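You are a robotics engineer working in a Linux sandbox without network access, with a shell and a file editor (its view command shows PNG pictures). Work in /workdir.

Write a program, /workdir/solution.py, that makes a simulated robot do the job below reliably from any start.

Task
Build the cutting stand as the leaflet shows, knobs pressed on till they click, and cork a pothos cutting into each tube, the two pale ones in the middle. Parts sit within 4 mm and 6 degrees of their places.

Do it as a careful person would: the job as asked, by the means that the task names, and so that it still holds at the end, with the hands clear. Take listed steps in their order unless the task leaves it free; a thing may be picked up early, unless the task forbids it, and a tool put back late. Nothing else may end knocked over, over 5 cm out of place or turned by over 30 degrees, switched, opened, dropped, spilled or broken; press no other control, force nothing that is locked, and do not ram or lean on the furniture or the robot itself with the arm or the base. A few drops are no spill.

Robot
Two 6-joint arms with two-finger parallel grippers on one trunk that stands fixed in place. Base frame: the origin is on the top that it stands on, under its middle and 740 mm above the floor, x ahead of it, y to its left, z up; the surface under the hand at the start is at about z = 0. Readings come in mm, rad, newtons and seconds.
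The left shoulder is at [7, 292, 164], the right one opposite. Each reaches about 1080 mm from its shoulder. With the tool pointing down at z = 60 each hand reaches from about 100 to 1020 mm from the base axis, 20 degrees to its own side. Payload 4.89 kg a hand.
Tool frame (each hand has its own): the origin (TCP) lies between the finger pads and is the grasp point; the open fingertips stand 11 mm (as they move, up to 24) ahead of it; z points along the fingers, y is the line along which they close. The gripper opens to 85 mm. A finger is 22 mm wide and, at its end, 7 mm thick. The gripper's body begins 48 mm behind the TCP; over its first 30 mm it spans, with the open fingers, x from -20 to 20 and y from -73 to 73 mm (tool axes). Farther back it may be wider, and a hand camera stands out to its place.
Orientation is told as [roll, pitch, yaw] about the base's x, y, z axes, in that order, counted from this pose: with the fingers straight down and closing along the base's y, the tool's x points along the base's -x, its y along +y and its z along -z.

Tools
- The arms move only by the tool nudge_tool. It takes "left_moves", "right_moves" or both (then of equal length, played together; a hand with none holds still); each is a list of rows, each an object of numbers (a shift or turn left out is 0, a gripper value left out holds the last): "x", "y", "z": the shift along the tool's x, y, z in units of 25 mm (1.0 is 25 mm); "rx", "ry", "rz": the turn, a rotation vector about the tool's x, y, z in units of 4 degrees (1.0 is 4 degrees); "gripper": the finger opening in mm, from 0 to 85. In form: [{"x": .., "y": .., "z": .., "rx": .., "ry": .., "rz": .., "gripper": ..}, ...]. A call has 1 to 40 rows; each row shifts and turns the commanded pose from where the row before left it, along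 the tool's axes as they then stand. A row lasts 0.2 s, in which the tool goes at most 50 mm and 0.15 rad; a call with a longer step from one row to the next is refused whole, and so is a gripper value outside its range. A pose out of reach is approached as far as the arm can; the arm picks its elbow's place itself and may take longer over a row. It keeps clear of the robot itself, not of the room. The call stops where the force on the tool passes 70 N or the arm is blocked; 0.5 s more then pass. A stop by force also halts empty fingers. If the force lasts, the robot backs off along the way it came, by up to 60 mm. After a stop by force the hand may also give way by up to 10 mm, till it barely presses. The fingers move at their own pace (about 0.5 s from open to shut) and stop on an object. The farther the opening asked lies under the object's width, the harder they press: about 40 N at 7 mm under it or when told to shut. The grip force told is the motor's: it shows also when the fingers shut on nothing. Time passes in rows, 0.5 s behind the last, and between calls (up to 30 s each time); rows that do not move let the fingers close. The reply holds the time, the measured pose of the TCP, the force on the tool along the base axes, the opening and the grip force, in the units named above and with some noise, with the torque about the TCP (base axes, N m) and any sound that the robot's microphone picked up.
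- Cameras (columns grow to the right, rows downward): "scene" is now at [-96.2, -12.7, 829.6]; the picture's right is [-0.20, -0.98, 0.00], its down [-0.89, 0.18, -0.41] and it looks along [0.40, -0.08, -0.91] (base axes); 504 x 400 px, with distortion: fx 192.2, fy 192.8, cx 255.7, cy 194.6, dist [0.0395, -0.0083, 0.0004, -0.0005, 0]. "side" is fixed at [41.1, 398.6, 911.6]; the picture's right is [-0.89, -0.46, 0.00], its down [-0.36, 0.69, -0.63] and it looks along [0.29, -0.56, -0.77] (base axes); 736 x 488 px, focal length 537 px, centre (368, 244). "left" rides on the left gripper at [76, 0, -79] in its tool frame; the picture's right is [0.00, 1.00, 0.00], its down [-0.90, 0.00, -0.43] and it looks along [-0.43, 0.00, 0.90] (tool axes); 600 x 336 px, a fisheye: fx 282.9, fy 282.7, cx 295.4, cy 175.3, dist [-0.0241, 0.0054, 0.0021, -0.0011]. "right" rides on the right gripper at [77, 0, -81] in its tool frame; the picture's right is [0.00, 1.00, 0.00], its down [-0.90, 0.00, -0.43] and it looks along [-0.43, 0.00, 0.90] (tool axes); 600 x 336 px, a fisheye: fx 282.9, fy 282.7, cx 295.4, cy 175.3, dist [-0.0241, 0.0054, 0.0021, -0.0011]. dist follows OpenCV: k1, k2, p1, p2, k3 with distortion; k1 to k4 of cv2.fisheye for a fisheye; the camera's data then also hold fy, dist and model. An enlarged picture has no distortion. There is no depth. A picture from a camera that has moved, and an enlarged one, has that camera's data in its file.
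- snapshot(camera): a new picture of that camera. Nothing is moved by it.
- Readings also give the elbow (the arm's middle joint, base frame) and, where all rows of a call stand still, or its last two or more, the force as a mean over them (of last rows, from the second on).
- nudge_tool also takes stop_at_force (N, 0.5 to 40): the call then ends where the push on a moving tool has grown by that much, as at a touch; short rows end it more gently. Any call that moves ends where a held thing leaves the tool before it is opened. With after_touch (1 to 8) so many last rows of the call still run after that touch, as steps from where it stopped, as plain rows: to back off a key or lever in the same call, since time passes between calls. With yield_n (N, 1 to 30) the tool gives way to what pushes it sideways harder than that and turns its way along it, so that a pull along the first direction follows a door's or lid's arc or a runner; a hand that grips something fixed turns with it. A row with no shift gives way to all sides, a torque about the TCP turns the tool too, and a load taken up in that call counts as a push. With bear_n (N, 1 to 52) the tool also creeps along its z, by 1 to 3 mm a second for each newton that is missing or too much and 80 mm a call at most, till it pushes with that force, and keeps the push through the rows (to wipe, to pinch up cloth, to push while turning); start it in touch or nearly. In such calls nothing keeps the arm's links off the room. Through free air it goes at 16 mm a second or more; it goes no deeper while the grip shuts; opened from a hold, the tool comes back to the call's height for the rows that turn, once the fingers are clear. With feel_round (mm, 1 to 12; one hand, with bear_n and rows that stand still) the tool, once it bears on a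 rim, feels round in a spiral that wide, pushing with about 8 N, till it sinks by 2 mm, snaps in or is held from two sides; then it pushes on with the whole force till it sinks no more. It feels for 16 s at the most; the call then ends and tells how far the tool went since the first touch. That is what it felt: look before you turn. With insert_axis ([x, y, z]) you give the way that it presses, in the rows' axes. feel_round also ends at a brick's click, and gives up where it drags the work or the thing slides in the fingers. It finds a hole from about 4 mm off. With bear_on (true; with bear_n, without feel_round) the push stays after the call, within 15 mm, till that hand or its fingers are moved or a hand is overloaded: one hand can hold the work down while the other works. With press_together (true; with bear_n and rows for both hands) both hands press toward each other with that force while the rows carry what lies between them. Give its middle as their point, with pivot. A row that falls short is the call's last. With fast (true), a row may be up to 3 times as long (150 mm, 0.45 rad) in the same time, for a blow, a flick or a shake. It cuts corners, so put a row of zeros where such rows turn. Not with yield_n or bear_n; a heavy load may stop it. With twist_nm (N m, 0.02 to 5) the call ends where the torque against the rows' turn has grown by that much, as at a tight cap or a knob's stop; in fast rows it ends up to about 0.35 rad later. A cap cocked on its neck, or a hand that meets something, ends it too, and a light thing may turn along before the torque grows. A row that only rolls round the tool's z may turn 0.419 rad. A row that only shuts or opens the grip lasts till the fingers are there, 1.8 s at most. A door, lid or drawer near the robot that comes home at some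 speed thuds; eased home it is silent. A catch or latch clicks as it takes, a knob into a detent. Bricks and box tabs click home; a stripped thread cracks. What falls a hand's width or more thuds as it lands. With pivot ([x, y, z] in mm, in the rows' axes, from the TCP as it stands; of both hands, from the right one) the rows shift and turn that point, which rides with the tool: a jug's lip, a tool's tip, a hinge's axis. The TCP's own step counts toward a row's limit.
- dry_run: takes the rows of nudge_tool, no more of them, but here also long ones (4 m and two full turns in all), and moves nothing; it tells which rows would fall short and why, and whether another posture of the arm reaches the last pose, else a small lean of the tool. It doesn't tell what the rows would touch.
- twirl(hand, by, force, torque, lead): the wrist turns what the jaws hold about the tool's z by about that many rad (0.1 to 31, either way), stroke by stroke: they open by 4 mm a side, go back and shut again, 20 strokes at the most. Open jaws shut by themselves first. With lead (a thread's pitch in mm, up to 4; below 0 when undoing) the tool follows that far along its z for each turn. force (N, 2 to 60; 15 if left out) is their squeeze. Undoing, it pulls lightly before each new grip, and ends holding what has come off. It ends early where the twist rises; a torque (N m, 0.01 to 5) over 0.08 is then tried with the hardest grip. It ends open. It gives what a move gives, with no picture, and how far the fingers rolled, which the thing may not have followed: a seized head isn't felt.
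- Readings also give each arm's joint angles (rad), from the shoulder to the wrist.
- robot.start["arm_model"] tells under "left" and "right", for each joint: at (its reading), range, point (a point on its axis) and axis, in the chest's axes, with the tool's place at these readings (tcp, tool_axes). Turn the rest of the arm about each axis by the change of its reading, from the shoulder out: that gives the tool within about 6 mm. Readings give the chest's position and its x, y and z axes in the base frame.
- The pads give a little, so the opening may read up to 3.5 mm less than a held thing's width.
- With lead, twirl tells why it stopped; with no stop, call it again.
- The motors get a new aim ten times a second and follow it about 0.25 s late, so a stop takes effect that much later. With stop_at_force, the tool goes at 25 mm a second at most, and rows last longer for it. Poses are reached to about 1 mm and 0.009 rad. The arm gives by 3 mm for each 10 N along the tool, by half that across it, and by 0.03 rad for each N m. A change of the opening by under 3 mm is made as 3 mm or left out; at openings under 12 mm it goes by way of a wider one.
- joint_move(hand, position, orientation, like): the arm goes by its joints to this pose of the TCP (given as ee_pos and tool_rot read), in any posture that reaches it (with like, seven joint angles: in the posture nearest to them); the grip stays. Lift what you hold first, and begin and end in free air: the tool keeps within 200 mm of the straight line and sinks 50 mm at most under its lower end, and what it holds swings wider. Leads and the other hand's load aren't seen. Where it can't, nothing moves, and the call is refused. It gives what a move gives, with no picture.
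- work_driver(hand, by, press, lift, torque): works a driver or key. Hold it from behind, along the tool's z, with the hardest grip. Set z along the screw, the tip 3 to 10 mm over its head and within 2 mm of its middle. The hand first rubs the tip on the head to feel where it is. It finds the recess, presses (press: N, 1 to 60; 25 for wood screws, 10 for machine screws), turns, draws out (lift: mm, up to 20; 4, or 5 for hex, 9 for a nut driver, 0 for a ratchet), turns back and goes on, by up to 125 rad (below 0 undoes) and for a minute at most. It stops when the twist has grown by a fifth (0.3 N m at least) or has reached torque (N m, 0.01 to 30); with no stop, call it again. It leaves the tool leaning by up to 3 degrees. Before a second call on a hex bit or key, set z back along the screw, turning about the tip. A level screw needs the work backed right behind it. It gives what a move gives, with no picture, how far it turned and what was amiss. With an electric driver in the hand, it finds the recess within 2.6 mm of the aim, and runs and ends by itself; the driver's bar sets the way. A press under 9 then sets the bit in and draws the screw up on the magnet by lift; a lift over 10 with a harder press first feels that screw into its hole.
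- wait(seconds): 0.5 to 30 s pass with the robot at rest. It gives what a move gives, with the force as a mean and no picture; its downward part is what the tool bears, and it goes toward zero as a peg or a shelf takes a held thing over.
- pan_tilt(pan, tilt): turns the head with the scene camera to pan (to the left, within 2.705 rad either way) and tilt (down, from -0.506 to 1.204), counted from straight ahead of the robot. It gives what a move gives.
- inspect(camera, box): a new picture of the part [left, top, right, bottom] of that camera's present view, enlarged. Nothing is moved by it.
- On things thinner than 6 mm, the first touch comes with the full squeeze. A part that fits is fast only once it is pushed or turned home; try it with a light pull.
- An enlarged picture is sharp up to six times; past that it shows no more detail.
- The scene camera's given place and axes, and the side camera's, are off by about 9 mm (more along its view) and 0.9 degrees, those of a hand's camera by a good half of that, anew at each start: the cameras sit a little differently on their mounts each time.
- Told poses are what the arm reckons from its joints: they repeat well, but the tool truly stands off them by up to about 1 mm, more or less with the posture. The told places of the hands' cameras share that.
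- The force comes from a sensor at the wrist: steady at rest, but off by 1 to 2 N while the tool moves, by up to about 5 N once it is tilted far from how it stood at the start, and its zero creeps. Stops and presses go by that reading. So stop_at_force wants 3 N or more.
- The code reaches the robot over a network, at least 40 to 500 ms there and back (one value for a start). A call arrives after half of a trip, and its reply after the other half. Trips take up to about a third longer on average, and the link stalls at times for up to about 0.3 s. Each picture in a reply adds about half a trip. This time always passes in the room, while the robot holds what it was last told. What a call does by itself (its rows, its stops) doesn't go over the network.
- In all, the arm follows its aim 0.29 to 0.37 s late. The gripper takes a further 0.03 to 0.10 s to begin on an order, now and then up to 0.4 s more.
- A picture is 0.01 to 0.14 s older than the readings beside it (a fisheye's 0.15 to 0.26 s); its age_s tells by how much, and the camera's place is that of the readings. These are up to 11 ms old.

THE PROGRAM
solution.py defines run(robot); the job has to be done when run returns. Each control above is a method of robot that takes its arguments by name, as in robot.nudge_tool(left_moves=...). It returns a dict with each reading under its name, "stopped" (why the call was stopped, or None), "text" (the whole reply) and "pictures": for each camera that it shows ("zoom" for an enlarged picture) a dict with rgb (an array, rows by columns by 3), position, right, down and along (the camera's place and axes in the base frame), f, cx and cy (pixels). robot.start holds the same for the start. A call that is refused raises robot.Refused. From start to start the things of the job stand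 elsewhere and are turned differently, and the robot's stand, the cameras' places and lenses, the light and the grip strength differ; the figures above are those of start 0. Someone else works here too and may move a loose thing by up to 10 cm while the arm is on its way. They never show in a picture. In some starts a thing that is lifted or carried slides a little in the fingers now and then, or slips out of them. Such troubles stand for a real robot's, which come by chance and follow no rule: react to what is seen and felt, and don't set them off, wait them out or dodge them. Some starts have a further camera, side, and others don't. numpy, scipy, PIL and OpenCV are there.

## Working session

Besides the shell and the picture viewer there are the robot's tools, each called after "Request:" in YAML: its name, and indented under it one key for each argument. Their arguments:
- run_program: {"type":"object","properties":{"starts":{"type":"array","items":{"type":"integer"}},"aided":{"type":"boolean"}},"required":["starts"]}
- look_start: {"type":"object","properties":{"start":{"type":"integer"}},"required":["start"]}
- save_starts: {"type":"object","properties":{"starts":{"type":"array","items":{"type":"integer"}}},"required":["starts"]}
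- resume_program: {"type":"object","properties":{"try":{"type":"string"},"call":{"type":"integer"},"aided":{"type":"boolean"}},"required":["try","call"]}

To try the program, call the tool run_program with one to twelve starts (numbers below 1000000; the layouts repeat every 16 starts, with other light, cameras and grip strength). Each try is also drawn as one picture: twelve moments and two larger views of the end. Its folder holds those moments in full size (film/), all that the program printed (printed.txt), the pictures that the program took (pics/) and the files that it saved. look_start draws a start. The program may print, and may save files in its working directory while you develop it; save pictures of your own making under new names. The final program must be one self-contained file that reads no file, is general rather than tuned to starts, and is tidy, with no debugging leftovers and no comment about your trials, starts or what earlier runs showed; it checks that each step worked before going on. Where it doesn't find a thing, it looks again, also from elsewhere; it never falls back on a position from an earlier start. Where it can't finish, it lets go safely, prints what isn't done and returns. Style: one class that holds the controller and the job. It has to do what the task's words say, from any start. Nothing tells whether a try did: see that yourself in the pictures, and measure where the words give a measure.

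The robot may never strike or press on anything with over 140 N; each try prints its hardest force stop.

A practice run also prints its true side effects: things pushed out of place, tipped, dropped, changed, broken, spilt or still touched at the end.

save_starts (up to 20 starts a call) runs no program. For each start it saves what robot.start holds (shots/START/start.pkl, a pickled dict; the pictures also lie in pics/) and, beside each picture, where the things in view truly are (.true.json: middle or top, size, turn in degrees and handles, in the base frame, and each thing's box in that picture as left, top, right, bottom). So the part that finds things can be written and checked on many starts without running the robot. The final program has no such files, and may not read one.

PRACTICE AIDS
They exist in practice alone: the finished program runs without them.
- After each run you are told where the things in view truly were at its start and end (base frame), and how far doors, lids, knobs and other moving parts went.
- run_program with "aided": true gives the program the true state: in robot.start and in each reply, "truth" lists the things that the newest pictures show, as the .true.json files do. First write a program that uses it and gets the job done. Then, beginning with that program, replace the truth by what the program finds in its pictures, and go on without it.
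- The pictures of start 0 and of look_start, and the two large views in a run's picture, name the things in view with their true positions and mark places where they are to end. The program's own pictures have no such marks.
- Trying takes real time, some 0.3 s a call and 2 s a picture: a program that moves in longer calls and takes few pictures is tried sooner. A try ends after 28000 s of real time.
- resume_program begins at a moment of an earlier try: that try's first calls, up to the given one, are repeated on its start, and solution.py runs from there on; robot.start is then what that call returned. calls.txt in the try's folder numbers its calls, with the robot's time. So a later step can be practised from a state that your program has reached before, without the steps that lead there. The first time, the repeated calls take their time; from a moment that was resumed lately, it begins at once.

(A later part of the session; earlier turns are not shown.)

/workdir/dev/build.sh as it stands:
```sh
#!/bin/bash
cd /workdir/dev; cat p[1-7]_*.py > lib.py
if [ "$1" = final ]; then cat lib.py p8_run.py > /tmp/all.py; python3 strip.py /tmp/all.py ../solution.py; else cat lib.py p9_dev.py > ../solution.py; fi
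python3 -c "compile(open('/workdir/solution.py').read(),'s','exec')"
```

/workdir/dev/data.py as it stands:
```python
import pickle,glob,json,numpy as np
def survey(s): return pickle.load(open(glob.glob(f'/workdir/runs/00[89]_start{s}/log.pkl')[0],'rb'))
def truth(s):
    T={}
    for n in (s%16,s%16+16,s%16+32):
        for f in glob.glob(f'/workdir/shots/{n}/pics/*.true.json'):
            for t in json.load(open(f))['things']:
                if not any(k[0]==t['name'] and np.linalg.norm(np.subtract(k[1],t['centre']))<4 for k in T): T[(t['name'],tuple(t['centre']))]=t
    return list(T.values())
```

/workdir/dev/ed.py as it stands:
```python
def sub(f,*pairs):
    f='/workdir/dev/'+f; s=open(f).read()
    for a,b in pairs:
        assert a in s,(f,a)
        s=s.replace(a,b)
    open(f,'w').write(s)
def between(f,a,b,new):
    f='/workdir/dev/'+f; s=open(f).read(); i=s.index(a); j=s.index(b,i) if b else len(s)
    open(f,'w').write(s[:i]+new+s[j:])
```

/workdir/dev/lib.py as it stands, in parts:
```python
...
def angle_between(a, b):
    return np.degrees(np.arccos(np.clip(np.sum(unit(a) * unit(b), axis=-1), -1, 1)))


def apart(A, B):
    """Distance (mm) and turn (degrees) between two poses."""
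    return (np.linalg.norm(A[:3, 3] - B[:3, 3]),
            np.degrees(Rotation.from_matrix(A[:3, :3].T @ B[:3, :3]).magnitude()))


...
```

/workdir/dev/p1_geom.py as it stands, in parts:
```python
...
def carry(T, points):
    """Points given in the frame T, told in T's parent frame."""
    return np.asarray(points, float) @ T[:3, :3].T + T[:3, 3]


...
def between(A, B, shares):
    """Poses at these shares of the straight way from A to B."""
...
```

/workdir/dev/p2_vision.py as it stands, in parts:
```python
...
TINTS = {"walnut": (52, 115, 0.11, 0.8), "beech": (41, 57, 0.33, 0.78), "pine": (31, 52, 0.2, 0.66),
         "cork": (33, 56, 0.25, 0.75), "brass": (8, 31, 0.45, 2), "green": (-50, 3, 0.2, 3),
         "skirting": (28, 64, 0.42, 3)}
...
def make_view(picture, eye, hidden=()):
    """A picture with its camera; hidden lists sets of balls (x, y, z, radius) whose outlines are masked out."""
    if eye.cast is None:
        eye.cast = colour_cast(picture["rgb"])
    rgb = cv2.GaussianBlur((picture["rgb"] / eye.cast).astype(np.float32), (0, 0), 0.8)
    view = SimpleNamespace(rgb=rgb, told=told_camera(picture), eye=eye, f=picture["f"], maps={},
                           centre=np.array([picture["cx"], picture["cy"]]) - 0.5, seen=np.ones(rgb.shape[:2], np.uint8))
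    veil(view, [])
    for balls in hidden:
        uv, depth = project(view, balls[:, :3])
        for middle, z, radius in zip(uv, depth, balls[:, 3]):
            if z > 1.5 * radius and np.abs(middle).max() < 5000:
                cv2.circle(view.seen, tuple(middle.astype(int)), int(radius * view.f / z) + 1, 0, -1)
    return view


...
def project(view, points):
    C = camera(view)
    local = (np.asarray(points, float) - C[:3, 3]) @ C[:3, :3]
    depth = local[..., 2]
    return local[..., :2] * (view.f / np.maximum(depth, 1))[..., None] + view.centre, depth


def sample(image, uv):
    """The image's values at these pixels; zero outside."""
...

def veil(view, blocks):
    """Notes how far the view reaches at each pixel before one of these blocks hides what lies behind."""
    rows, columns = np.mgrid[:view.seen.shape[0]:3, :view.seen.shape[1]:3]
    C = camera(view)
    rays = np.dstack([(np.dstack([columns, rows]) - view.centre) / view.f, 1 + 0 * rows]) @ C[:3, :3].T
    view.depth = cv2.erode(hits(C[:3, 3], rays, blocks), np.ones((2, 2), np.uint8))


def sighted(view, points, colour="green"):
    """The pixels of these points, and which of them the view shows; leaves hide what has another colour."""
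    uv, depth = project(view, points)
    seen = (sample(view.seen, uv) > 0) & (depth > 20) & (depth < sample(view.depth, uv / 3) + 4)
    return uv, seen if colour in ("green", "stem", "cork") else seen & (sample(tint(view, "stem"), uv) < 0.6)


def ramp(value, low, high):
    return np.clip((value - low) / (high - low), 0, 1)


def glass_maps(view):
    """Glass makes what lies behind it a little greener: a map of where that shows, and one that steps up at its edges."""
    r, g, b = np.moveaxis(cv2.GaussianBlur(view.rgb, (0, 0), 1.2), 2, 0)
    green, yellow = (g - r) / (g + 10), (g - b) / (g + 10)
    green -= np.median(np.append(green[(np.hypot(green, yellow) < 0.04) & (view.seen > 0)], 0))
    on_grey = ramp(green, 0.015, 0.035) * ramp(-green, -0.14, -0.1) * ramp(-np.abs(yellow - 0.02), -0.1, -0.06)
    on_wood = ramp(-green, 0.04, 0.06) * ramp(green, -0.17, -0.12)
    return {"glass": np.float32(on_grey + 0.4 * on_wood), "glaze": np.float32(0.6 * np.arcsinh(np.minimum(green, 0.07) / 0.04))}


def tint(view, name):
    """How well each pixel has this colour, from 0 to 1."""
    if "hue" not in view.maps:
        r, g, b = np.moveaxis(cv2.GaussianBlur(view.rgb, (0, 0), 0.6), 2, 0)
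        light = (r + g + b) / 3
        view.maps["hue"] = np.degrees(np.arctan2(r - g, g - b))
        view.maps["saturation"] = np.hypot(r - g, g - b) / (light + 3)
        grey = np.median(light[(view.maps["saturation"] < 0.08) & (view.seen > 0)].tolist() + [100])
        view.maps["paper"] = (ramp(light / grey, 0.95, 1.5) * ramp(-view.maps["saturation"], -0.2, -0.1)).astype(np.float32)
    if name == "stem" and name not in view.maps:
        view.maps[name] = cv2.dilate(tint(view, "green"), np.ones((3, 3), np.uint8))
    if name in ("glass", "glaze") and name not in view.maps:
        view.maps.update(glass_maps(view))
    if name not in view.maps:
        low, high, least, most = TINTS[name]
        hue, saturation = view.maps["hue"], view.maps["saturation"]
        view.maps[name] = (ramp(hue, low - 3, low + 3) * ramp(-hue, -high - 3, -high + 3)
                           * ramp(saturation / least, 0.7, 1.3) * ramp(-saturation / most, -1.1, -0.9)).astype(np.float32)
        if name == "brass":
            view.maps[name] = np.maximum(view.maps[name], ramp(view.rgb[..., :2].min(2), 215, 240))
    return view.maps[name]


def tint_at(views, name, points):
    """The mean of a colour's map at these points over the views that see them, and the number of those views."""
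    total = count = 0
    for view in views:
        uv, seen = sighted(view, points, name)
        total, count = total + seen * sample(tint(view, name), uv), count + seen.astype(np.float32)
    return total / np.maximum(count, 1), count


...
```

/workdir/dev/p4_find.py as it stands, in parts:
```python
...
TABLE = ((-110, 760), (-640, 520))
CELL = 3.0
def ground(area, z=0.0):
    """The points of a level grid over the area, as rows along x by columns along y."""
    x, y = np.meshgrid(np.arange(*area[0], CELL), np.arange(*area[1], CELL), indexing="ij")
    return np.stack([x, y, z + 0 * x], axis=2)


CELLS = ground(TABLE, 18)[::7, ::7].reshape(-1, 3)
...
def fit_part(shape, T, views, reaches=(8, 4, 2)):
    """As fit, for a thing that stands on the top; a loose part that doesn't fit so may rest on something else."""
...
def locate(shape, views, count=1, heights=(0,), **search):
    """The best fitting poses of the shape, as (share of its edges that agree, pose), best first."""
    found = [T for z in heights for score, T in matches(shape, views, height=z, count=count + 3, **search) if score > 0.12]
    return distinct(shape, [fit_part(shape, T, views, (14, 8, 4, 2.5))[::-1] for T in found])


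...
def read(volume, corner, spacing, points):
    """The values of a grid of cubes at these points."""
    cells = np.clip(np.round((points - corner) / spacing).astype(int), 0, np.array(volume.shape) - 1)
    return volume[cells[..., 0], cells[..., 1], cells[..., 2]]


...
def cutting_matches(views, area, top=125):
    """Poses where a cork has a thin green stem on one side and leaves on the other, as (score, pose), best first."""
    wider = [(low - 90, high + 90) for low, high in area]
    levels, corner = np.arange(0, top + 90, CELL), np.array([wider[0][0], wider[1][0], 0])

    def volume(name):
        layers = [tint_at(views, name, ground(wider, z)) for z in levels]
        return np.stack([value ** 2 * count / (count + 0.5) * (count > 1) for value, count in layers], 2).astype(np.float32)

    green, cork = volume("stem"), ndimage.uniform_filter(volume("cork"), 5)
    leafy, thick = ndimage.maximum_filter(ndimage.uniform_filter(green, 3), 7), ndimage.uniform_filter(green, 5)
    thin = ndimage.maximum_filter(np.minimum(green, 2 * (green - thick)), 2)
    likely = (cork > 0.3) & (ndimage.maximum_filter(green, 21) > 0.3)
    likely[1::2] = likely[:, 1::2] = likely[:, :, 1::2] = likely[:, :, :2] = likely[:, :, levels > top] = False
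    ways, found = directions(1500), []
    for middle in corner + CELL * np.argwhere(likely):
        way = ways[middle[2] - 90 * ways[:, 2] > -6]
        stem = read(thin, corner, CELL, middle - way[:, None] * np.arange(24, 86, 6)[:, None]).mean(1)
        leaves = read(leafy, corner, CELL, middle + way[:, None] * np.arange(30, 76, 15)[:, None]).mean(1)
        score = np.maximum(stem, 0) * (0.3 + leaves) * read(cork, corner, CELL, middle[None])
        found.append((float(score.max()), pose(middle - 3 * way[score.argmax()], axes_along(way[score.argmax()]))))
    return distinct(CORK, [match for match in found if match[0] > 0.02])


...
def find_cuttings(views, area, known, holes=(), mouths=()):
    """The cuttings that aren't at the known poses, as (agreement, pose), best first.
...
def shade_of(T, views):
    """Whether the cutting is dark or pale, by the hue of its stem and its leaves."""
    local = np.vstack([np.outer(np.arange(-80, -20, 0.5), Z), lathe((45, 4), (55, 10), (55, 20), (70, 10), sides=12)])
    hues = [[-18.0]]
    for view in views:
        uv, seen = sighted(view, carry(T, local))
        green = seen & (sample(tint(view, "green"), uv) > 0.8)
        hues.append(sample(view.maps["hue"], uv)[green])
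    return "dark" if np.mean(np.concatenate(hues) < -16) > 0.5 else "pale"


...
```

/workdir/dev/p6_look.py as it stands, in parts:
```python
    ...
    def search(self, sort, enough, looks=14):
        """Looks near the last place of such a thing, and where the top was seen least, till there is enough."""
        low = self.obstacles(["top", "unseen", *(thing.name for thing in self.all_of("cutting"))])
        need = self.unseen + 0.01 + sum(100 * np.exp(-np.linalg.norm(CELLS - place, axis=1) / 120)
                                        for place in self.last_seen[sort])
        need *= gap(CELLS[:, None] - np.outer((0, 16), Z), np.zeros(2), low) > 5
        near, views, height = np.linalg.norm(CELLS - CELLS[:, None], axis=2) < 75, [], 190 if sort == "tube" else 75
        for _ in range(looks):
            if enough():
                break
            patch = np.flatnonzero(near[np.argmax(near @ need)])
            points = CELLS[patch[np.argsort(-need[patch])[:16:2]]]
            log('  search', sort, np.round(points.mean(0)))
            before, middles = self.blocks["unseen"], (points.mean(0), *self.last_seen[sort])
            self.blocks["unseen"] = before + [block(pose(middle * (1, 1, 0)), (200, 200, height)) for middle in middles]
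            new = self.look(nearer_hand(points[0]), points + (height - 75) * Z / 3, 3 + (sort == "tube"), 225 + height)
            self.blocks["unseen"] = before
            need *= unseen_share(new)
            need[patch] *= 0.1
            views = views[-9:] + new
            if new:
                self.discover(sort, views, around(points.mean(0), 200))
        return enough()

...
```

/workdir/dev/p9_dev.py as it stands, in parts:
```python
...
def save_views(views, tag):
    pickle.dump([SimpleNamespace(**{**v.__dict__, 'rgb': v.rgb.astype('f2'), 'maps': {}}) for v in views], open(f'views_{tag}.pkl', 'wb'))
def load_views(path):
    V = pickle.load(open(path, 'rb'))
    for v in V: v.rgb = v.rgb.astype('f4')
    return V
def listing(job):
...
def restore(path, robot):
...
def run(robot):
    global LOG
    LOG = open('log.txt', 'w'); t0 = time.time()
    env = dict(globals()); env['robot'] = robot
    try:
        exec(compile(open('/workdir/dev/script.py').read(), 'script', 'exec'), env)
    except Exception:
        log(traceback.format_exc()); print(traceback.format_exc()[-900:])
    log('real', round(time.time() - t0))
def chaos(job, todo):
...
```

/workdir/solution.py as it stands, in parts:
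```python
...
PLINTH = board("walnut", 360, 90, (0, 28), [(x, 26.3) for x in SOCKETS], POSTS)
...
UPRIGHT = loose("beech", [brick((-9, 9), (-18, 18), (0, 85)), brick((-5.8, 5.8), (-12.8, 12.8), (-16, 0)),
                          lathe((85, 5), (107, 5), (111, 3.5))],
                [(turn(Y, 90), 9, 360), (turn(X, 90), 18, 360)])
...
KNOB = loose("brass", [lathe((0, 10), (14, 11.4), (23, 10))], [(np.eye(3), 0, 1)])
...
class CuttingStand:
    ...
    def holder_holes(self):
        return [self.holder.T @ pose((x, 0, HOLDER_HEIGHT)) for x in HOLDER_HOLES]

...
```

```bash
cd /workdir; cp -r dev bak/dev_ctx12a 2>/dev/null; grep -n "tint(\|\.maps\|\.rgb" dev/p[1-8]*.py | cut -c1-190; head -20 dev/p1_geom.py; cat dev/p5_motion.py
```

```text
dev/p2_vision.py:78:    return uv, seen if colour in ("green", "stem", "cork") else seen & (sample(tint(view, "stem"), uv) < 0.6)
dev/p2_vision.py:87:    r, g, b = np.moveaxis(cv2.GaussianBlur(view.rgb, (0, 0), 1.2), 2, 0)
dev/p2_vision.py:95:def tint(view, name):
dev/p2_vision.py:97:    if "hue" not in view.maps:
dev/p2_vision.py:98:        r, g, b = np.moveaxis(cv2.GaussianBlur(view.rgb, (0, 0), 0.6), 2, 0)
dev/p2_vision.py:100:        view.maps["hue"] = np.degrees(np.arctan2(r - g, g - b))
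dev/p2_vision.py:101:        view.maps["saturation"] = np.hypot(r - g, g - b) / (light + 3)
dev/p2_vision.py:102:        grey = np.median(light[(view.maps["saturation"] < 0.08) & (view.seen > 0)].tolist() + [100])
dev/p2_vision.py:103:        view.maps["paper"] = (ramp(light / grey, 0.95, 1.5) * ramp(-view.maps["saturation"], -0.2, -0.1)).astype(np.float32)
dev/p2_vision.py:104:    if name == "stem" and name not in view.maps:
dev/p2_vision.py:105:        view.maps[name] = cv2.dilate(tint(view, "green"), np.ones((3, 3), np.uint8))
dev/p2_vision.py:106:    if name in ("glass", "glaze") and name not in view.maps:
dev/p2_vision.py:107:        view.maps.update(glass_maps(view))
dev/p2_vision.py:108:    if name not in view.maps:
dev/p2_vision.py:110:        hue, saturation = view.maps["hue"], view.maps["saturation"]
dev/p2_vision.py:111:        view.maps[name] = (ramp(hue, low - 3, low + 3) * ramp(-hue, -high - 3, -high + 3)
dev/p2_vision.py:114:            view.maps[name] = np.maximum(view.maps[name], ramp(view.rgb[..., :2].min(2), 215, 240))
dev/p2_vision.py:115:    return view.maps[name]
dev/p2_vision.py:123:        total, count = total + seen * sample(tint(view, name), uv), count + seen.astype(np.float32)
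dev/p2_vision.py:204:    colours, own = sample(view.rgb, lines), sample(tint(view, shape.tint), lines)
dev/p2_vision.py:237:    green = ndimage.gaussian_filter1d(sample(tint(view, "green"), lines[keep]), max(scale, 0.7), axis=1)
dev/p2_vision.py:256:    glaze = ndimage.uniform_filter1d(sample(tint(view, "glaze"), lines), 5, axis=1)
dev/p4_find.py:108:        light = np.log(sample(view.rgb, uv).mean(1) + 10).reshape(6, 16)
dev/p4_find.py:127:    light = cv2.GaussianBlur(np.log(view.rgb.mean(2) + 10), (0, 0), 0.8)
dev/p4_find.py:221:    green = np.concatenate([sample(tint(m.view, "green"), project(m.view, carry(T, m.local))[0]) for m in stem])
dev/p4_find.py:288:        green = seen & (sample(tint(view, "green"), uv) > 0.8)
dev/p4_find.py:289:        hues.append(sample(view.maps["hue"], uv)[green])
"""Builds the cutting stand of the leaflet and corks a pothos cutting into each tube.

Lengths are in mm, angles in rad unless a name says degrees. A pose is a 4 x 4 matrix in the base frame.
"""
import itertools
from types import SimpleNamespace

import cv2
import numpy as np
from scipy import ndimage
from scipy.spatial.transform import Rotation

X, Y, Z = np.eye(3)
HANDS = ("left", "right")
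FINGERS_DOWN = np.diag([-1.0, 1.0, -1.0])


# ---------------------------------------------------------------- poses

def unit(v):


# ---------------------------------------------------------------- the robot at work

APPROACH, HOVER = 50, 14

# An arm at rest is folded on its own side, or swung inward where its shoulder's housing would be in the way.
FOLDED = {hand: np.array([swing, -0.45, 1.25, 0.8, np.pi / 2, 0]) for hand, swing in zip(HANDS, (-0.5, 0.3))}
SWUNG_IN = np.array([1.1, -0.1, 1.0, 2.1, np.pi / 2, 0])


class CuttingStand:
    """The controller of both arms, and the job."""

    def __init__(self, robot):
        self.robot, self.state = robot, robot.start
        self.arms = {hand: make_arm(hand, robot.start) for hand in HANDS}
        self.aim = {hand: self.tool(hand) for hand in HANDS}
        self.opening = {hand: 85.0 for hand in HANDS}
        self.load = {hand: np.zeros((0, 4)) for hand in HANDS}
        self.mount = {hand: np.linalg.inv(self.tool(hand)) @ told_camera(robot.start["pictures"][hand]) for hand in HANDS}
        self.eye = {hand: SimpleNamespace(fix=np.eye(4), cast=None) for hand in HANDS}
        self.blocks = {"trunk": trunk_blocks(self.arms.values()), "guard": guard_blocks(self.arms.values()),
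                       "top": [block(pose(-500 * Z), (3000, 3000, 500))], "walls": wall_blocks(),
                       "unseen": [block(pose((510, 0, 0)), (220, 900, 200)), block(pose((680, 0, 0)), (70, 900, 268))]}
        self.rest = dict(FOLDED)
        self.random = np.random.default_rng(0)
        self.things, self.numbers, self.unseen = [], itertools.count(), np.ones(len(CELLS))
        self.last_seen, self.lost = {sort: [] for sort in KINDS}, []
        self.plinth = self.holder = self.rack = self.examined = None
        self.failures, self.bumps, self.clicks, self.holder_shift = [], {hand: [] for hand in HANDS}, 0, np.zeros(3)

    # ------------------------------------------------------------ moving

    def tool(self, hand):
        axes = Rotation.from_euler("xyz", self.state[hand + "_tool_rot"]).as_matrix() @ FINGERS_DOWN
        return pose(self.state[hand + "_ee_pos"], axes)

    def width(self, hand):
        return self.state[hand + "_grip_width"]

    def joints(self, hand):
        return joints_for(self.arms[hand], self.aim[hand][None])[0][0]

    def squeezes(self, hand):
        return self.state[hand + "_finger_force"] > 0.6

    def holds(self, hand):
        """Whether the fingers press on something; they are given a moment to settle before the answer is no."""
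        if not self.squeezes(hand):
            self.settle(hand)
        return self.squeezes(hand)

    def send(self, hand, poses, opening=None, **options):
        """Plays tool poses, one a row. Returns why the robot stopped early, or None."""
        stopped = None
        while len(poses) and not stopped:
            poses = in_rows([self.aim[hand], *poses])
            now, poses = poses[:40], poses[40:]
            rows = [row_between(A, B) for A, B in zip([self.aim[hand], *now], now)]
            if opening is not None:
                rows[0]["gripper"] = self.opening[hand] = float(opening)
            self.state = self.robot.nudge_tool(**{hand + "_moves": rows}, **options)
            tool, stopped, opening = self.tool(hand), self.state["stopped"], None
            self.clicks += "heard:" in self.state["text"] and "snap" in self.state["text"]
            off, twist = apart(now[-1], tool)
            if not stopped and off > 2.5 and "out of reach" in self.state["text"]:
                stopped = "out of reach"
                self.bumps[hand].append(joints_for(self.arms[hand], now[-1:])[0][0])
            self.aim[hand] = tool if stopped or off > 2.5 or twist > 1.2 else now[-1].copy()
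            if stopped and "left the tool" in stopped and self.squeezes(hand):
                passed = np.argmin([sum(apart(T, tool)) for T in now])
                poses, stopped = np.concatenate([now[max(passed, 1):], poses]), None
        return stopped

    def slide(self, hand, goal, speed=150, **options):
        """Moves the tool on a straight line, at this speed in mm a second."""
        way, twist = apart(self.aim[hand], goal)
        rows = int(np.ceil(max(way / (0.2 * speed), twist / 7, 1)))
        return self.send(hand, between(self.aim[hand], goal, np.arange(1, rows + 1) / rows), **options)

    def grip(self, hand, opening):
        self.send(hand, [self.aim[hand]], opening)

    def settle(self, hand):
        self.send(hand, [self.aim[hand]] * 2)

    def obstacles(self, without=()):
        return [b for name, blocks in self.blocks.items() if name not in without for b in blocks]

    def obstacles_for(self, hand, without=()):
        """What a hand has to keep clear of while the other arm is at rest."""
        return self.obstacles(without) + self.arm_blocks(other(hand), self.rest[other(hand)])

    def arm_blocks(self, hand, Q):
        T, joints = arm_at(self.arms[hand], Q[None])
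        blocks = [rod(a[0], b[0], radius + 20) for a, b, radius, _ in arm_rods(self.arms[hand], joints)]
        blocks += ball_blocks(T[0], self.load[hand][::len(self.load[hand]) // 12 + 1], 25)
        return blocks + [block(T[0] @ pose((20, 0, -65)), (70, 65, 85), 25)]

    def clearance(self, hand, Q, balls, blocks):
        """How far the arm and the balls on its tool stay from the blocks and the arm, for each row of joint angles."""
        T, joints = arm_at(self.arms[hand], Q)
        rods = arm_rods(self.arms[hand], joints)
        (centres, radii), at = arm_balls(rods), placed_balls(T, balls)
        upper, wrist = rods[0][3] + rods[1][3], rods[-1][3]
        least = np.minimum(gap(at, balls[:, 3], blocks), gap(centres[:, upper:], radii[upper:] + 8, blocks))
        foreign = [b for b in blocks if not any(b is own for own in self.blocks["trunk"] + self.blocks["guard"])]
        for shoulder in ((centres[:, :upper], radii[:upper] + 8), keel_balls(self.arms[hand], joints)):
            least = np.minimum(least, 5 * gap(*shoulder, foreign))
        least = np.minimum(least, rod_gap(at, balls[:, 3], *rods[3][:3]) - 3)
        for a, b, radius, _ in rods[:2]:
            least = np.minimum(least, rod_gap(at, balls[:, 3], a, b, radius + 23))
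            least = np.minimum(least, rod_gap(centres[:, -wrist:], radii[-wrist:], a, b, radius + 33))
        for bump in self.bumps[hand]:
            least = np.minimum(least, 10 * joint_span(Q, bump) - 50)
        return least

    def room_at(self, hand, T, balls, blocks):
        """The clearance at each of the tool poses; far below zero where a pose is out of reach."""
        Q, reached = joints_for(self.arms[hand], T)
        room = np.full(len(T), -1e3)
        if reached.any():
            room[reached] = self.clearance(hand, Q[reached], balls, blocks)
        return room

    def route(self, hand, goal, opening, tries, care=1.0):
        """Joint angles, closely spaced, along a free way to the goal pose; None if no way is found.

        Away from its ends, the way keeps more and more clear of all that is known, and high over what isn't.
        """
        arm, ends = self.arms[hand], np.stack([self.aim[hand], goal])
        (first, last), (_, reached) = joints_for(arm, ends)
        balls = np.vstack([pad_balls(opening), hand_balls(opening), self.load[hand]])
        blocks = self.obstacles() + self.arm_blocks(other(hand), self.joints(other(hand)))
        rooms, heights = self.clearance(hand, np.stack([first, last]), balls, blocks), lowest(ends, balls)

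        def free_part(a, b):
            Q = np.linspace(a, b, int(joint_span(a, b)) + 2)
            T = arm_at(arm, Q)[0]
            off = np.linalg.norm(T[:, None, :3, 3] - ends[:, :3, 3], axis=2)
            free = self.clearance(hand, Q, balls, blocks) >= np.minimum(25 * care, (rooms + 0.1 * care * off).min(1)) - 1.5
            free &= lowest(T, balls) >= care * np.minimum(140, (heights + 0.25 * off).min(1) - 15)
            free &= np.abs(joints_for(arm, T)[0] - Q).max(1) < 0.01
            return Q[:np.argmin([*free, False])]

        def waypoint(turns, corner):
            """Above the ends at first; then near the corner, or on the way from it to a posture with the hand high."""
            T = arm_at(arm, corner[None])[0]
            by = (60, 140, 260)[turns] * Z if turns < 3 else self.random.uniform((-120, -120, -20), (120, 120, 160))
            (near,), (fine,) = joints_for(arm, shifted(T, by))
            high = self.random.uniform((-0.6, -0.4, 0.9, 0.8, 1.2, -2), (1.2, 0.5, 2.0, 2.2, 1.9, 2))
            return near if fine and (turns < 3 or turns % 2) else corner + (high - corner) * self.random.uniform(0.2, 1, 6)

        return connect(first, last, free_part, waypoint, tries) if reached and rooms[1] > -3 else None

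    def travel(self, hand, goal, opening=None, alone=True, tries=120):
        """Takes the tool round everything known to the goal pose. Returns whether it got there."""
        if alone:
            self.park(other(hand))
        if opening is not None and opening < self.width(hand) - 5:
            self.grip(hand, opening)
        widest = min(max(opening or 0, self.width(hand)), 85)
        Q = self.route(hand, goal, widest, tries)
        if Q is None and tries > 50:
            Q = self.route(hand, goal, widest, tries, care=0.35)
        if Q is None:
            return False
        T = arm_at(self.arms[hand], Q)[0]
        spins = Rotation.from_matrix(T[:-1, :3, :3].transpose(0, 2, 1) @ T[1:, :3, :3]).magnitude()
        steps = np.maximum(np.linalg.norm(np.diff(T[:, :3, 3], axis=0), axis=1) / 45, spins / 0.135)
        gone = np.r_[0, np.cumsum(np.maximum(steps, np.abs(np.diff(Q, axis=0)).max(1) / 0.2) + 1e-9)]
        rows = np.arange(int(np.ceil(gone[-1])) + 2)
        pace = np.minimum(1, np.minimum(rows + 1, len(rows) - rows) / 3)
        marks = np.cumsum(pace) / pace.sum() * gone[-1]
        poses = arm_at(self.arms[hand], np.column_stack([np.interp(marks, gone, q) for q in Q.T]))[0]
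        poses[-1] = goal
        stopped = self.send(hand, [*poses, goal], opening)
        if stopped and "left the tool" not in stopped:
            log('  BUMP', hand, stopped)
            self.bumps[hand].append(self.joints(hand))
            gone = joint_span(Q, self.joints(hand)).argmin()
            self.send(hand, T[max(gone - 12, 0):gone][::-2])
        off, twist = apart(goal, self.tool(hand))
        return not stopped and off < 4 and twist < 2

    def rests_for(self, place):
        """The postures of rest that may leave room at this place, the likelier first."""
        hand = nearer_hand(place)
        away = gap(place[None, None], np.array([200]), self.arm_blocks(hand, FOLDED[hand])[:1])[0] + 200
        rests = [dict(FOLDED), {**FOLDED, hand: SWUNG_IN}]
        return rests[::-1] if away < 60 else rests[:1 + (away < 200)]

    def park(self, hand):
        """Takes the arm to its posture of rest, if it isn't there yet."""
        rest = arm_at(self.arms[hand], self.rest[hand][None])[0][0]
        return apart(rest, self.aim[hand])[0] < 5 or self.travel(hand, rest, alone=False)
```

```bash
cd /workdir; cat > /tmp/e.py <<'E'
exec(open('/workdir/dev/ed.py').read())
between('p2_vision.py','def glass_maps(view):','def tint_at(views','''def glass_maps(view):
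    """Glass makes what lies behind it a little greener: a map of where that shows, and one that steps up at its edges."""
    r, g, b = np.moveaxis(cv2.GaussianBlur(view.rgb, (0, 0), 1.2), 2, 0)
    green, yellow = (g - r) / (g + 10), (g - b) / (g + 10)
    green -= np.median(np.append(green[(np.hypot(green, yellow) < 0.04) & (view.seen > 0)], 0))
    on_grey = ramp(green, 0.015, 0.035) * ramp(-green, -0.14, -0.1) * ramp(-np.abs(yellow - 0.02), -0.1, -0.06)
    on_wood = ramp(-green, 0.04, 0.06) * ramp(green, -0.17, -0.12)
    maps = {"glass": on_grey + 0.4 * on_wood, "glaze": 0.6 * np.arcsinh(np.minimum(green, 0.07) / 0.04)}
    return {name: np.int16(np.round(255 * value)) for name, value in maps.items()}


def colour_maps(view):
    """For each colour, how well each pixel has it, from 0 to 255."""
    r, g, b = np.moveaxis(cv2.GaussianBlur(view.rgb, (0, 0), 0.6), 2, 0)
    light = (r + g + b) / 3
    hue, saturation = np.degrees(np.arctan2(r - g, g - b)), np.hypot(r - g, g - b) / (light + 3)
    maps = {name: (ramp(hue, low - 3, low + 3) * ramp(-hue, -high - 3, -high + 3)
                   * ramp(saturation / least, 0.7, 1.3) * ramp(-saturation / most, -1.1, -0.9))
            for name, (low, high, least, most) in TINTS.items()}
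    grey = np.median(np.append(light[(saturation < 0.08) & (view.seen > 0)], 100))
    maps["paper"] = ramp(light / grey, 0.95, 1.5) * ramp(-saturation, -0.2, -0.1)
    maps["brass"] = np.maximum(maps["brass"], ramp(view.rgb[..., :2].min(2), 215, 240))
    maps["stem"], maps["dark"] = cv2.dilate(maps["green"], np.ones((3, 3), np.uint8)), hue < -16
    return {name: np.uint8(255 * value + 0.5) for name, value in maps.items()}


def tint(view, name, uv):
    """How well the view has this colour at these pixels, from 0 to 1."""
    if name not in view.maps:
        view.maps.update(glass_maps(view) if name in ("glass", "glaze") else colour_maps(view))
    return sample(view.maps[name], uv) / np.float32(255)


''')
sub('p2_vision.py',('sample(tint(view, "stem"), uv)','tint(view, "stem", uv)'),('sample(tint(view, name), uv)','tint(view, name, uv)'),
('sample(tint(view, shape.tint), lines)','tint(view, shape.tint, lines)'),('sample(tint(view, "green"), lines[keep])','tint(view, "green", lines[keep])'),
('sample(tint(view, "glaze"), lines)','tint(view, "glaze", lines)'))
sub('p4_find.py',('sample(tint(m.view, "green"), project(m.view, carry(T, m.local))[0])','tint(m.view, "green", project(m.view, carry(T, m.local))[0])'),
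('''    hues = [[-18.0]]
    for view in views:
        uv, seen = sighted(view, carry(T, local))
        green = seen & (sample(tint(view, "green"), uv) > 0.8)
        hues.append(sample(view.maps["hue"], uv)[green])
    return "dark" if np.mean(np.concatenate(hues) < -16) > 0.5 else "pale"
''','''    votes = [[1.0]]
    for view in views:
        uv, seen = sighted(view, carry(T, local))
        votes.append(tint(view, "dark", uv)[seen & (tint(view, "green", uv) > 0.8)])
    return "dark" if np.mean(np.concatenate(votes)) > 0.5 else "pale"
'''),
('''        layers = [tint_at(views, name, ground(wider, z)) for z in levels]
        return np.stack([value ** 2 * count / (count + 0.5) * (count > 1) for value, count in layers], 2).astype(np.float32)
''','''        """How well each cube has the colour in all views, in per cent."""
        layers = (tint_at(views, name, ground(wider, z)) for z in levels)
        return np.stack([np.int8(100 * value ** 2 * count / (count + 0.5) * (count > 1) + 1) for value, count in layers], 2)
'''),
('''    leafy, thick = ndimage.maximum_filter(ndimage.uniform_filter(green, 3), 7), ndimage.uniform_filter(green, 5)
    thin = ndimage.maximum_filter(np.minimum(green, 2 * (green - thick)), 2)
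    likely = (cork > 0.3) & (ndimage.maximum_filter(green, 21) > 0.3)
''','''    leafy = ndimage.maximum_filter(ndimage.uniform_filter(green, 3), 7)
    thin = ndimage.maximum_filter(np.minimum(green // 2, green - ndimage.uniform_filter(green, 5)), 2)
    likely = (cork > 29) & (ndimage.maximum_filter(green, 21) > 30)
'''),
('np.arange(24, 86, 6)[:, None]).mean(1)','np.arange(24, 86, 6)[:, None]).mean(1) / 50'),
('np.arange(30, 76, 15)[:, None]).mean(1)','np.arange(30, 76, 15)[:, None]).mean(1) / 100'),
('read(cork, corner, CELL, middle[None])','read(cork, corner, CELL, middle[None]) / 100'))
sub('p6_look.py',('np.linalg.norm(CELLS - CELLS[:, None], axis=2) < 75, [], 190 if sort == "tube" else 75','KDTree(CELLS).query_ball_point(CELLS, 75), [], 190 if sort == "tube" else 75'),
('patch = np.flatnonzero(near[np.argmax(near @ need)])','patch = np.array(max(near, key=lambda cells: need[cells].sum()))'))
sub('p1_geom.py',('from scipy.spatial.transform import Rotation','from scipy.spatial import KDTree\nfrom scipy.spatial.transform import Rotation'))
E
python /tmp/e.py; sed -i 's/(count > 1) + 1) for value/(count > 1) + 0.5) for value/' dev/p4_find.py; dev/build.sh; python /tmp/m.py
```

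```text
start 10 10 0.0 0.0
loaded 91 86 0.7 0.5
views 239 239 0.8 0.6
upright 328 327 5.8 5.7
knob 328 327 6.1 6.1
matches 396 322 42.1 42.2
fits 396 323 47.7 47.9
{'walnut': (dtype('uint8'), (600, 600)), 'beech': (dtype('uint8'), (600, 600)), 'pine': (dtype('uint8'), (600, 600)), 'cork': (dtype('uint8'), (600, 600)), 'brass': (dtype('uint8'), (600, 600)), 'green': (dtype('uint8'), (600, 600)), 'skirting': (dtype('uint8'), (600, 600)), 'paper': (dtype('uint8'), (600, 600)), 'stem': (dtype('uint8'), (600, 600)), 'dark': (dtype('uint8'), (600, 600))} (600, 600, 3)
```

```bash
cd /workdir; cat > /tmp/e.py <<'E'
exec(open('/workdir/dev/ed.py').read())
sub('p2_vision.py',('''    rgb = cv2.GaussianBlur((picture["rgb"] / eye.cast).astype(np.float32), (0, 0), 0.8)
''','''    rgb = np.uint8(cv2.GaussianBlur(np.float32(picture["rgb"]), (0, 0), 0.8) + 0.5)
'''),
('''def veil(view, blocks):''','''def balanced(view, uv=None):
    """The view's colours after white balance: all of them, or those at these pixels."""
    return (view.rgb if uv is None else sample(view.rgb, uv)) / np.float32(view.eye.cast)


def veil(view, blocks):'''),
('cv2.GaussianBlur(view.rgb, (0, 0), 1.2)','cv2.GaussianBlur(balanced(view), (0, 0), 1.2)'),
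('cv2.GaussianBlur(view.rgb, (0, 0), 0.6)','cv2.GaussianBlur(balanced(view), (0, 0), 0.6)'),
('ramp(view.rgb[..., :2].min(2), 215, 240)','ramp(balanced(view)[..., :2].min(2), 215, 240)'),
('colours, own = sample(view.rgb, lines), tint','colours, own = balanced(view, lines), tint'))
sub('p4_find.py',('np.log(sample(view.rgb, uv).mean(1) + 10)','np.log(balanced(view, uv).mean(1) + 10)'),('np.log(view.rgb.mean(2) + 10)','np.log(balanced(view).mean(2) + 10)'))
sub('p9_dev.py',("'rgb': view.rgb.astype('f2'), " if 0 else "'rgb': v.rgb.astype('f2'), ",""),("    for v in V: v.rgb = v.rgb.astype('f4')\n","    for v in V: v.rgb = v.rgb if v.rgb.dtype == np.uint8 else np.uint8(np.clip(v.rgb.astype('f4') * v.eye.cast + 0.5, 0, 255))\n"),
("    log('real', round(time.time() - t0))","    import resource; log('real', round(time.time() - t0), 'cpu', round(time.process_time()), 'peakMB', resource.getrusage(resource.RUSAGE_SELF).ru_maxrss // 1024)"))
E
python /tmp/e.py; dev/build.sh; python /tmp/m.py | head -7
cat > /tmp/r.py <<'E'
# compare old and new vision on stored surveys
import sys,pickle,glob
which=sys.argv[1]
if which=='old':
    src=''.join(open(f'/workdir/bak/dev_ctx12a/{n}.py').read() for n in 'p1_geom p2_vision p3_parts p4_find p5_motion p6_look p7_job p9_dev'.split())
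    exec(src)
else: exec(open('/workdir/solution.py').read())
log=lambda *a:None
out={}
for run in '031_start0 040_start33 040_start35 040_start36 046_start53 044_start103 046_start57 042_start44 037_start46 032_start15'.split():
    V=load_views(f'/workdir/runs/{run}/views_survey.pkl')
    job=restore(f'/workdir/runs/{run}/ck_stock.pkl',lambda n:None) if os.path.exists(f'/workdir/runs/{run}/ck_stock.pkl') else None
    r={}
    r['u']=locate(UPRIGHT,V,2,[0],area=TABLE)[:3]; r['k']=locate(KNOB,V,2,[0],area=TABLE)[:3]
    r['c']=find_cuttings(V,TABLE,[],job.holder_holes() if job else [])
    r['s']=[shade_of(T,V) for _,T in r['c']]
    if job: r['p']=[fit_part(PLINTH,job.plinth.T,V)[::-1]]
    out[run]=r
    pickle.dump(out,open(f'/tmp/cmp_{which}.pkl','wb'))
E
export OMP_NUM_THREADS=1 OPENBLAS_NUM_THREADS=1; (python /tmp/r.py old > /tmp/ro.txt 2>&1 &) ; (python /tmp/r.py new > /tmp/rn.txt 2>&1 &) ; sleep 500; cat /tmp/ro.txt /tmp/rn.txt
```

```text
start 10 10 0.0 0.0
loaded 92 87 0.7 0.5
views 154 146 0.8 0.7
upright 265 263 5.7 5.6
knob 265 263 6.0 6.0
matches 335 260 38.8 38.3
fits 335 261 44.7 44.6
```

```bash
cd /workdir; sleep 100; pgrep -f /tmp/r.py; cat > /tmp/q.py <<'E'
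exec(open('/workdir/dev/off.py').read())
A,B=(pickle.load(open(f'/tmp/cmp_{w}.pkl','rb')) for w in ('old','new'))
for run in B:
    if run not in A: continue
    a,b=A[run],B[run]; print(run,a['s'],a['s']==b['s'])
    for k in 'ukcp':
        if k not in a: continue
        s=''
        for sh,T in a[k]:
            if sh<0.3: continue
            sh2,F=min(b[k],key=lambda m:apart(m[1],T)[0]); s+=' %.2f/%.2f d%.1f a%.1f |'%(sh,sh2,apart(F,T)[0],angle_between(F[:3,2],T[:3,2]))
        print('  ',k,len(a[k]),len(b[k]),s)
E
python /tmp/q.py
```

```text
031_start0 ['pale', 'dark', 'pale', 'dark'] True
   u 3 3  0.86/0.87 d0.1 a0.0 | 0.79/0.79 d0.0 a0.0 | 0.33/0.87 d148.3 a5.5 |
   k 3 3  0.89/0.90 d0.0 a0.0 | 0.75/0.75 d0.0 a0.0 | 0.33/0.24 d0.3 a0.0 |
   c 4 4  0.92/0.91 d0.0 a0.0 | 0.82/0.83 d0.4 a0.1 | 0.74/0.74 d0.3 a0.3 | 0.56/0.56 d0.3 a0.1 |
   p 1 1  0.96/0.96 d0.0 a0.0 |
040_start33 ['pale', 'pale', 'dark', 'dark', 'dark'] True
   u 3 3  0.92/0.93 d0.0 a0.0 | 0.77/0.77 d0.0 a0.0 | 0.51/0.77 d469.6 a59.5 |
   k 3 3  0.83/0.83 d0.0 a0.0 | 0.81/0.80 d0.0 a0.0 | 0.32/0.34 d0.0 a0.0 |
   c 5 5  0.92/0.92 d0.0 a0.0 | 0.90/0.90 d0.1 a0.1 | 0.77/0.77 d0.0 a0.1 | 0.67/0.67 d0.0 a0.0 | 0.47/0.48 d0.3 a0.1 |
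   p 1 1  0.97/0.97 d0.0 a0.0 |
040_start35 ['pale', 'dark', 'dark', 'pale'] True
   u 3 3  0.92/0.92 d0.0 a0.0 | 0.91/0.91 d0.0 a0.0 | 0.38/0.38 d0.0 a0.1 |
   k 3 3  0.92/0.92 d0.0 a0.0 | 0.87/0.87 d0.0 a0.0 |
   c 4 4  0.94/0.94 d0.1 a0.0 | 0.90/0.90 d0.0 a0.0 | 0.88/0.88 d0.0 a0.0 | 0.86/0.86 d0.0 a0.0 |
   p 1 1  0.93/0.93 d0.0 a0.0 |
040_start36 ['pale', 'dark', 'pale', 'dark'] True
   u 3 3  0.92/0.92 d0.0 a0.0 | 0.88/0.87 d0.0 a0.0 | 0.30/0.38 d43.5 a178.4 |
   k 3 3  0.81/0.81 d0.0 a0.0 | 0.47/0.50 d0.2 a0.0 | 0.39/0.49 d0.1 a0.0 |
   c 4 4  0.94/0.93 d0.0 a0.0 | 0.92/0.93 d0.0 a0.0 | 0.89/0.88 d0.0 a0.0 | 0.76/0.76 d0.1 a0.1 |
   p 1 1  0.98/0.98 d0.0 a0.0 |
046_start53 ['pale', 'dark', 'pale', 'dark'] True
   u 3 3  0.85/0.85 d0.0 a0.0 | 0.84/0.84 d0.0 a0.0 | 0.38/0.84 d824.1 a86.8 |
   k 3 3  0.89/0.87 d0.0 a0.0 | 0.86/0.87 d0.0 a0.0 |
   c 4 4  0.93/0.93 d0.1 a0.0 | 0.92/0.92 d0.1 a0.0 | 0.78/0.78 d0.0 a0.0 | 0.67/0.64 d6.9 a6.1 |
   p 1 1  0.97/0.97 d0.0 a0.0 |
044_start103 ['pale', 'dark', 'dark', 'pale'] True
   u 3 3  0.95/0.95 d0.1 a0.0 | 0.90/0.90 d0.0 a0.0 | 0.35/0.52 d1.9 a0.8 |
   k 3 3  0.95/0.95 d0.0 a0.0 | 0.81/0.81 d0.0 a0.0 |
   c 4 4  0.91/0.91 d0.0 a0.0 | 0.89/0.89 d0.1 a0.1 | 0.84/0.84 d0.1 a0.1 | 0.55/0.56 d0.5 a0.2 |
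046_start57 ['pale', 'dark', 'pale', 'dark'] True
   u 3 3  0.91/0.92 d0.0 a0.0 | 0.83/0.83 d0.0 a0.0 | 0.41/0.34 d0.7 a0.0 |
   k 3 3  0.80/0.80 d0.0 a0.0 | 0.78/0.78 d0.0 a0.0 |
   c 4 4  0.93/0.92 d0.2 a0.1 | 0.89/0.89 d0.0 a0.0 | 0.80/0.80 d0.0 a0.0 | 0.58/0.54 d0.2 a2.1 |
   p 1 1  0.99/0.99 d0.0 a0.0 |
042_start44 ['pale', 'dark', 'pale', 'dark', 'dark'] False
   u 3 3  0.88/0.88 d0.0 a0.0 | 0.83/0.83 d0.0 a0.0 | 0.46/0.41 d0.4 a0.1 |
   k 3 3  0.92/0.93 d0.1 a0.0 | 0.83/0.83 d0.0 a0.0 |
   c 5 4  0.89/0.89 d0.5 a0.1 | 0.86/0.85 d0.1 a0.0 | 0.84/0.84 d0.0 a0.0 | 0.69/0.70 d0.3 a0.0 | 0.49/0.85 d57.3 a48.6 |
   p 1 1  0.96/0.96 d0.0 a0.0 |
037_start46 ['dark', 'pale', 'pale', 'dark'] True
   u 3 3  0.90/0.91 d0.0 a0.0 | 0.88/0.87 d0.0 a0.0 | 0.32/0.28 d0.6 a0.4 |
   k 3 3  0.89/0.89 d0.0 a0.0 | 0.63/0.67 d2.3 a0.0 | 0.47/0.37 d1.9 a0.0 |
   c 4 4  0.94/0.94 d0.1 a0.1 | 0.89/0.89 d0.0 a0.0 | 0.87/0.88 d0.1 a0.0 | 0.86/0.86 d0.1 a0.1 |
   p 1 1  0.98/0.98 d0.0 a0.0 |
032_start15 ['pale', 'pale', 'dark', 'dark'] True
   u 3 3  0.91/0.90 d0.0 a0.0 | 0.89/0.89 d0.0 a0.0 | 0.59/0.52 d0.1 a0.1 |
   k 3 3  0.91/0.91 d0.0 a0.0 | 0.82/0.82 d0.0 a0.0 | 0.59/0.63 d1.8 a0.0 |
   c 4 4  0.90/0.90 d0.2 a0.2 | 0.87/0.87 d0.1 a0.1 | 0.85/0.85 d0.9 a0.3 | 0.79/0.79 d0.1 a0.1 |
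   p 1 1  0.96/0.96 d0.0 a0.0 |
```

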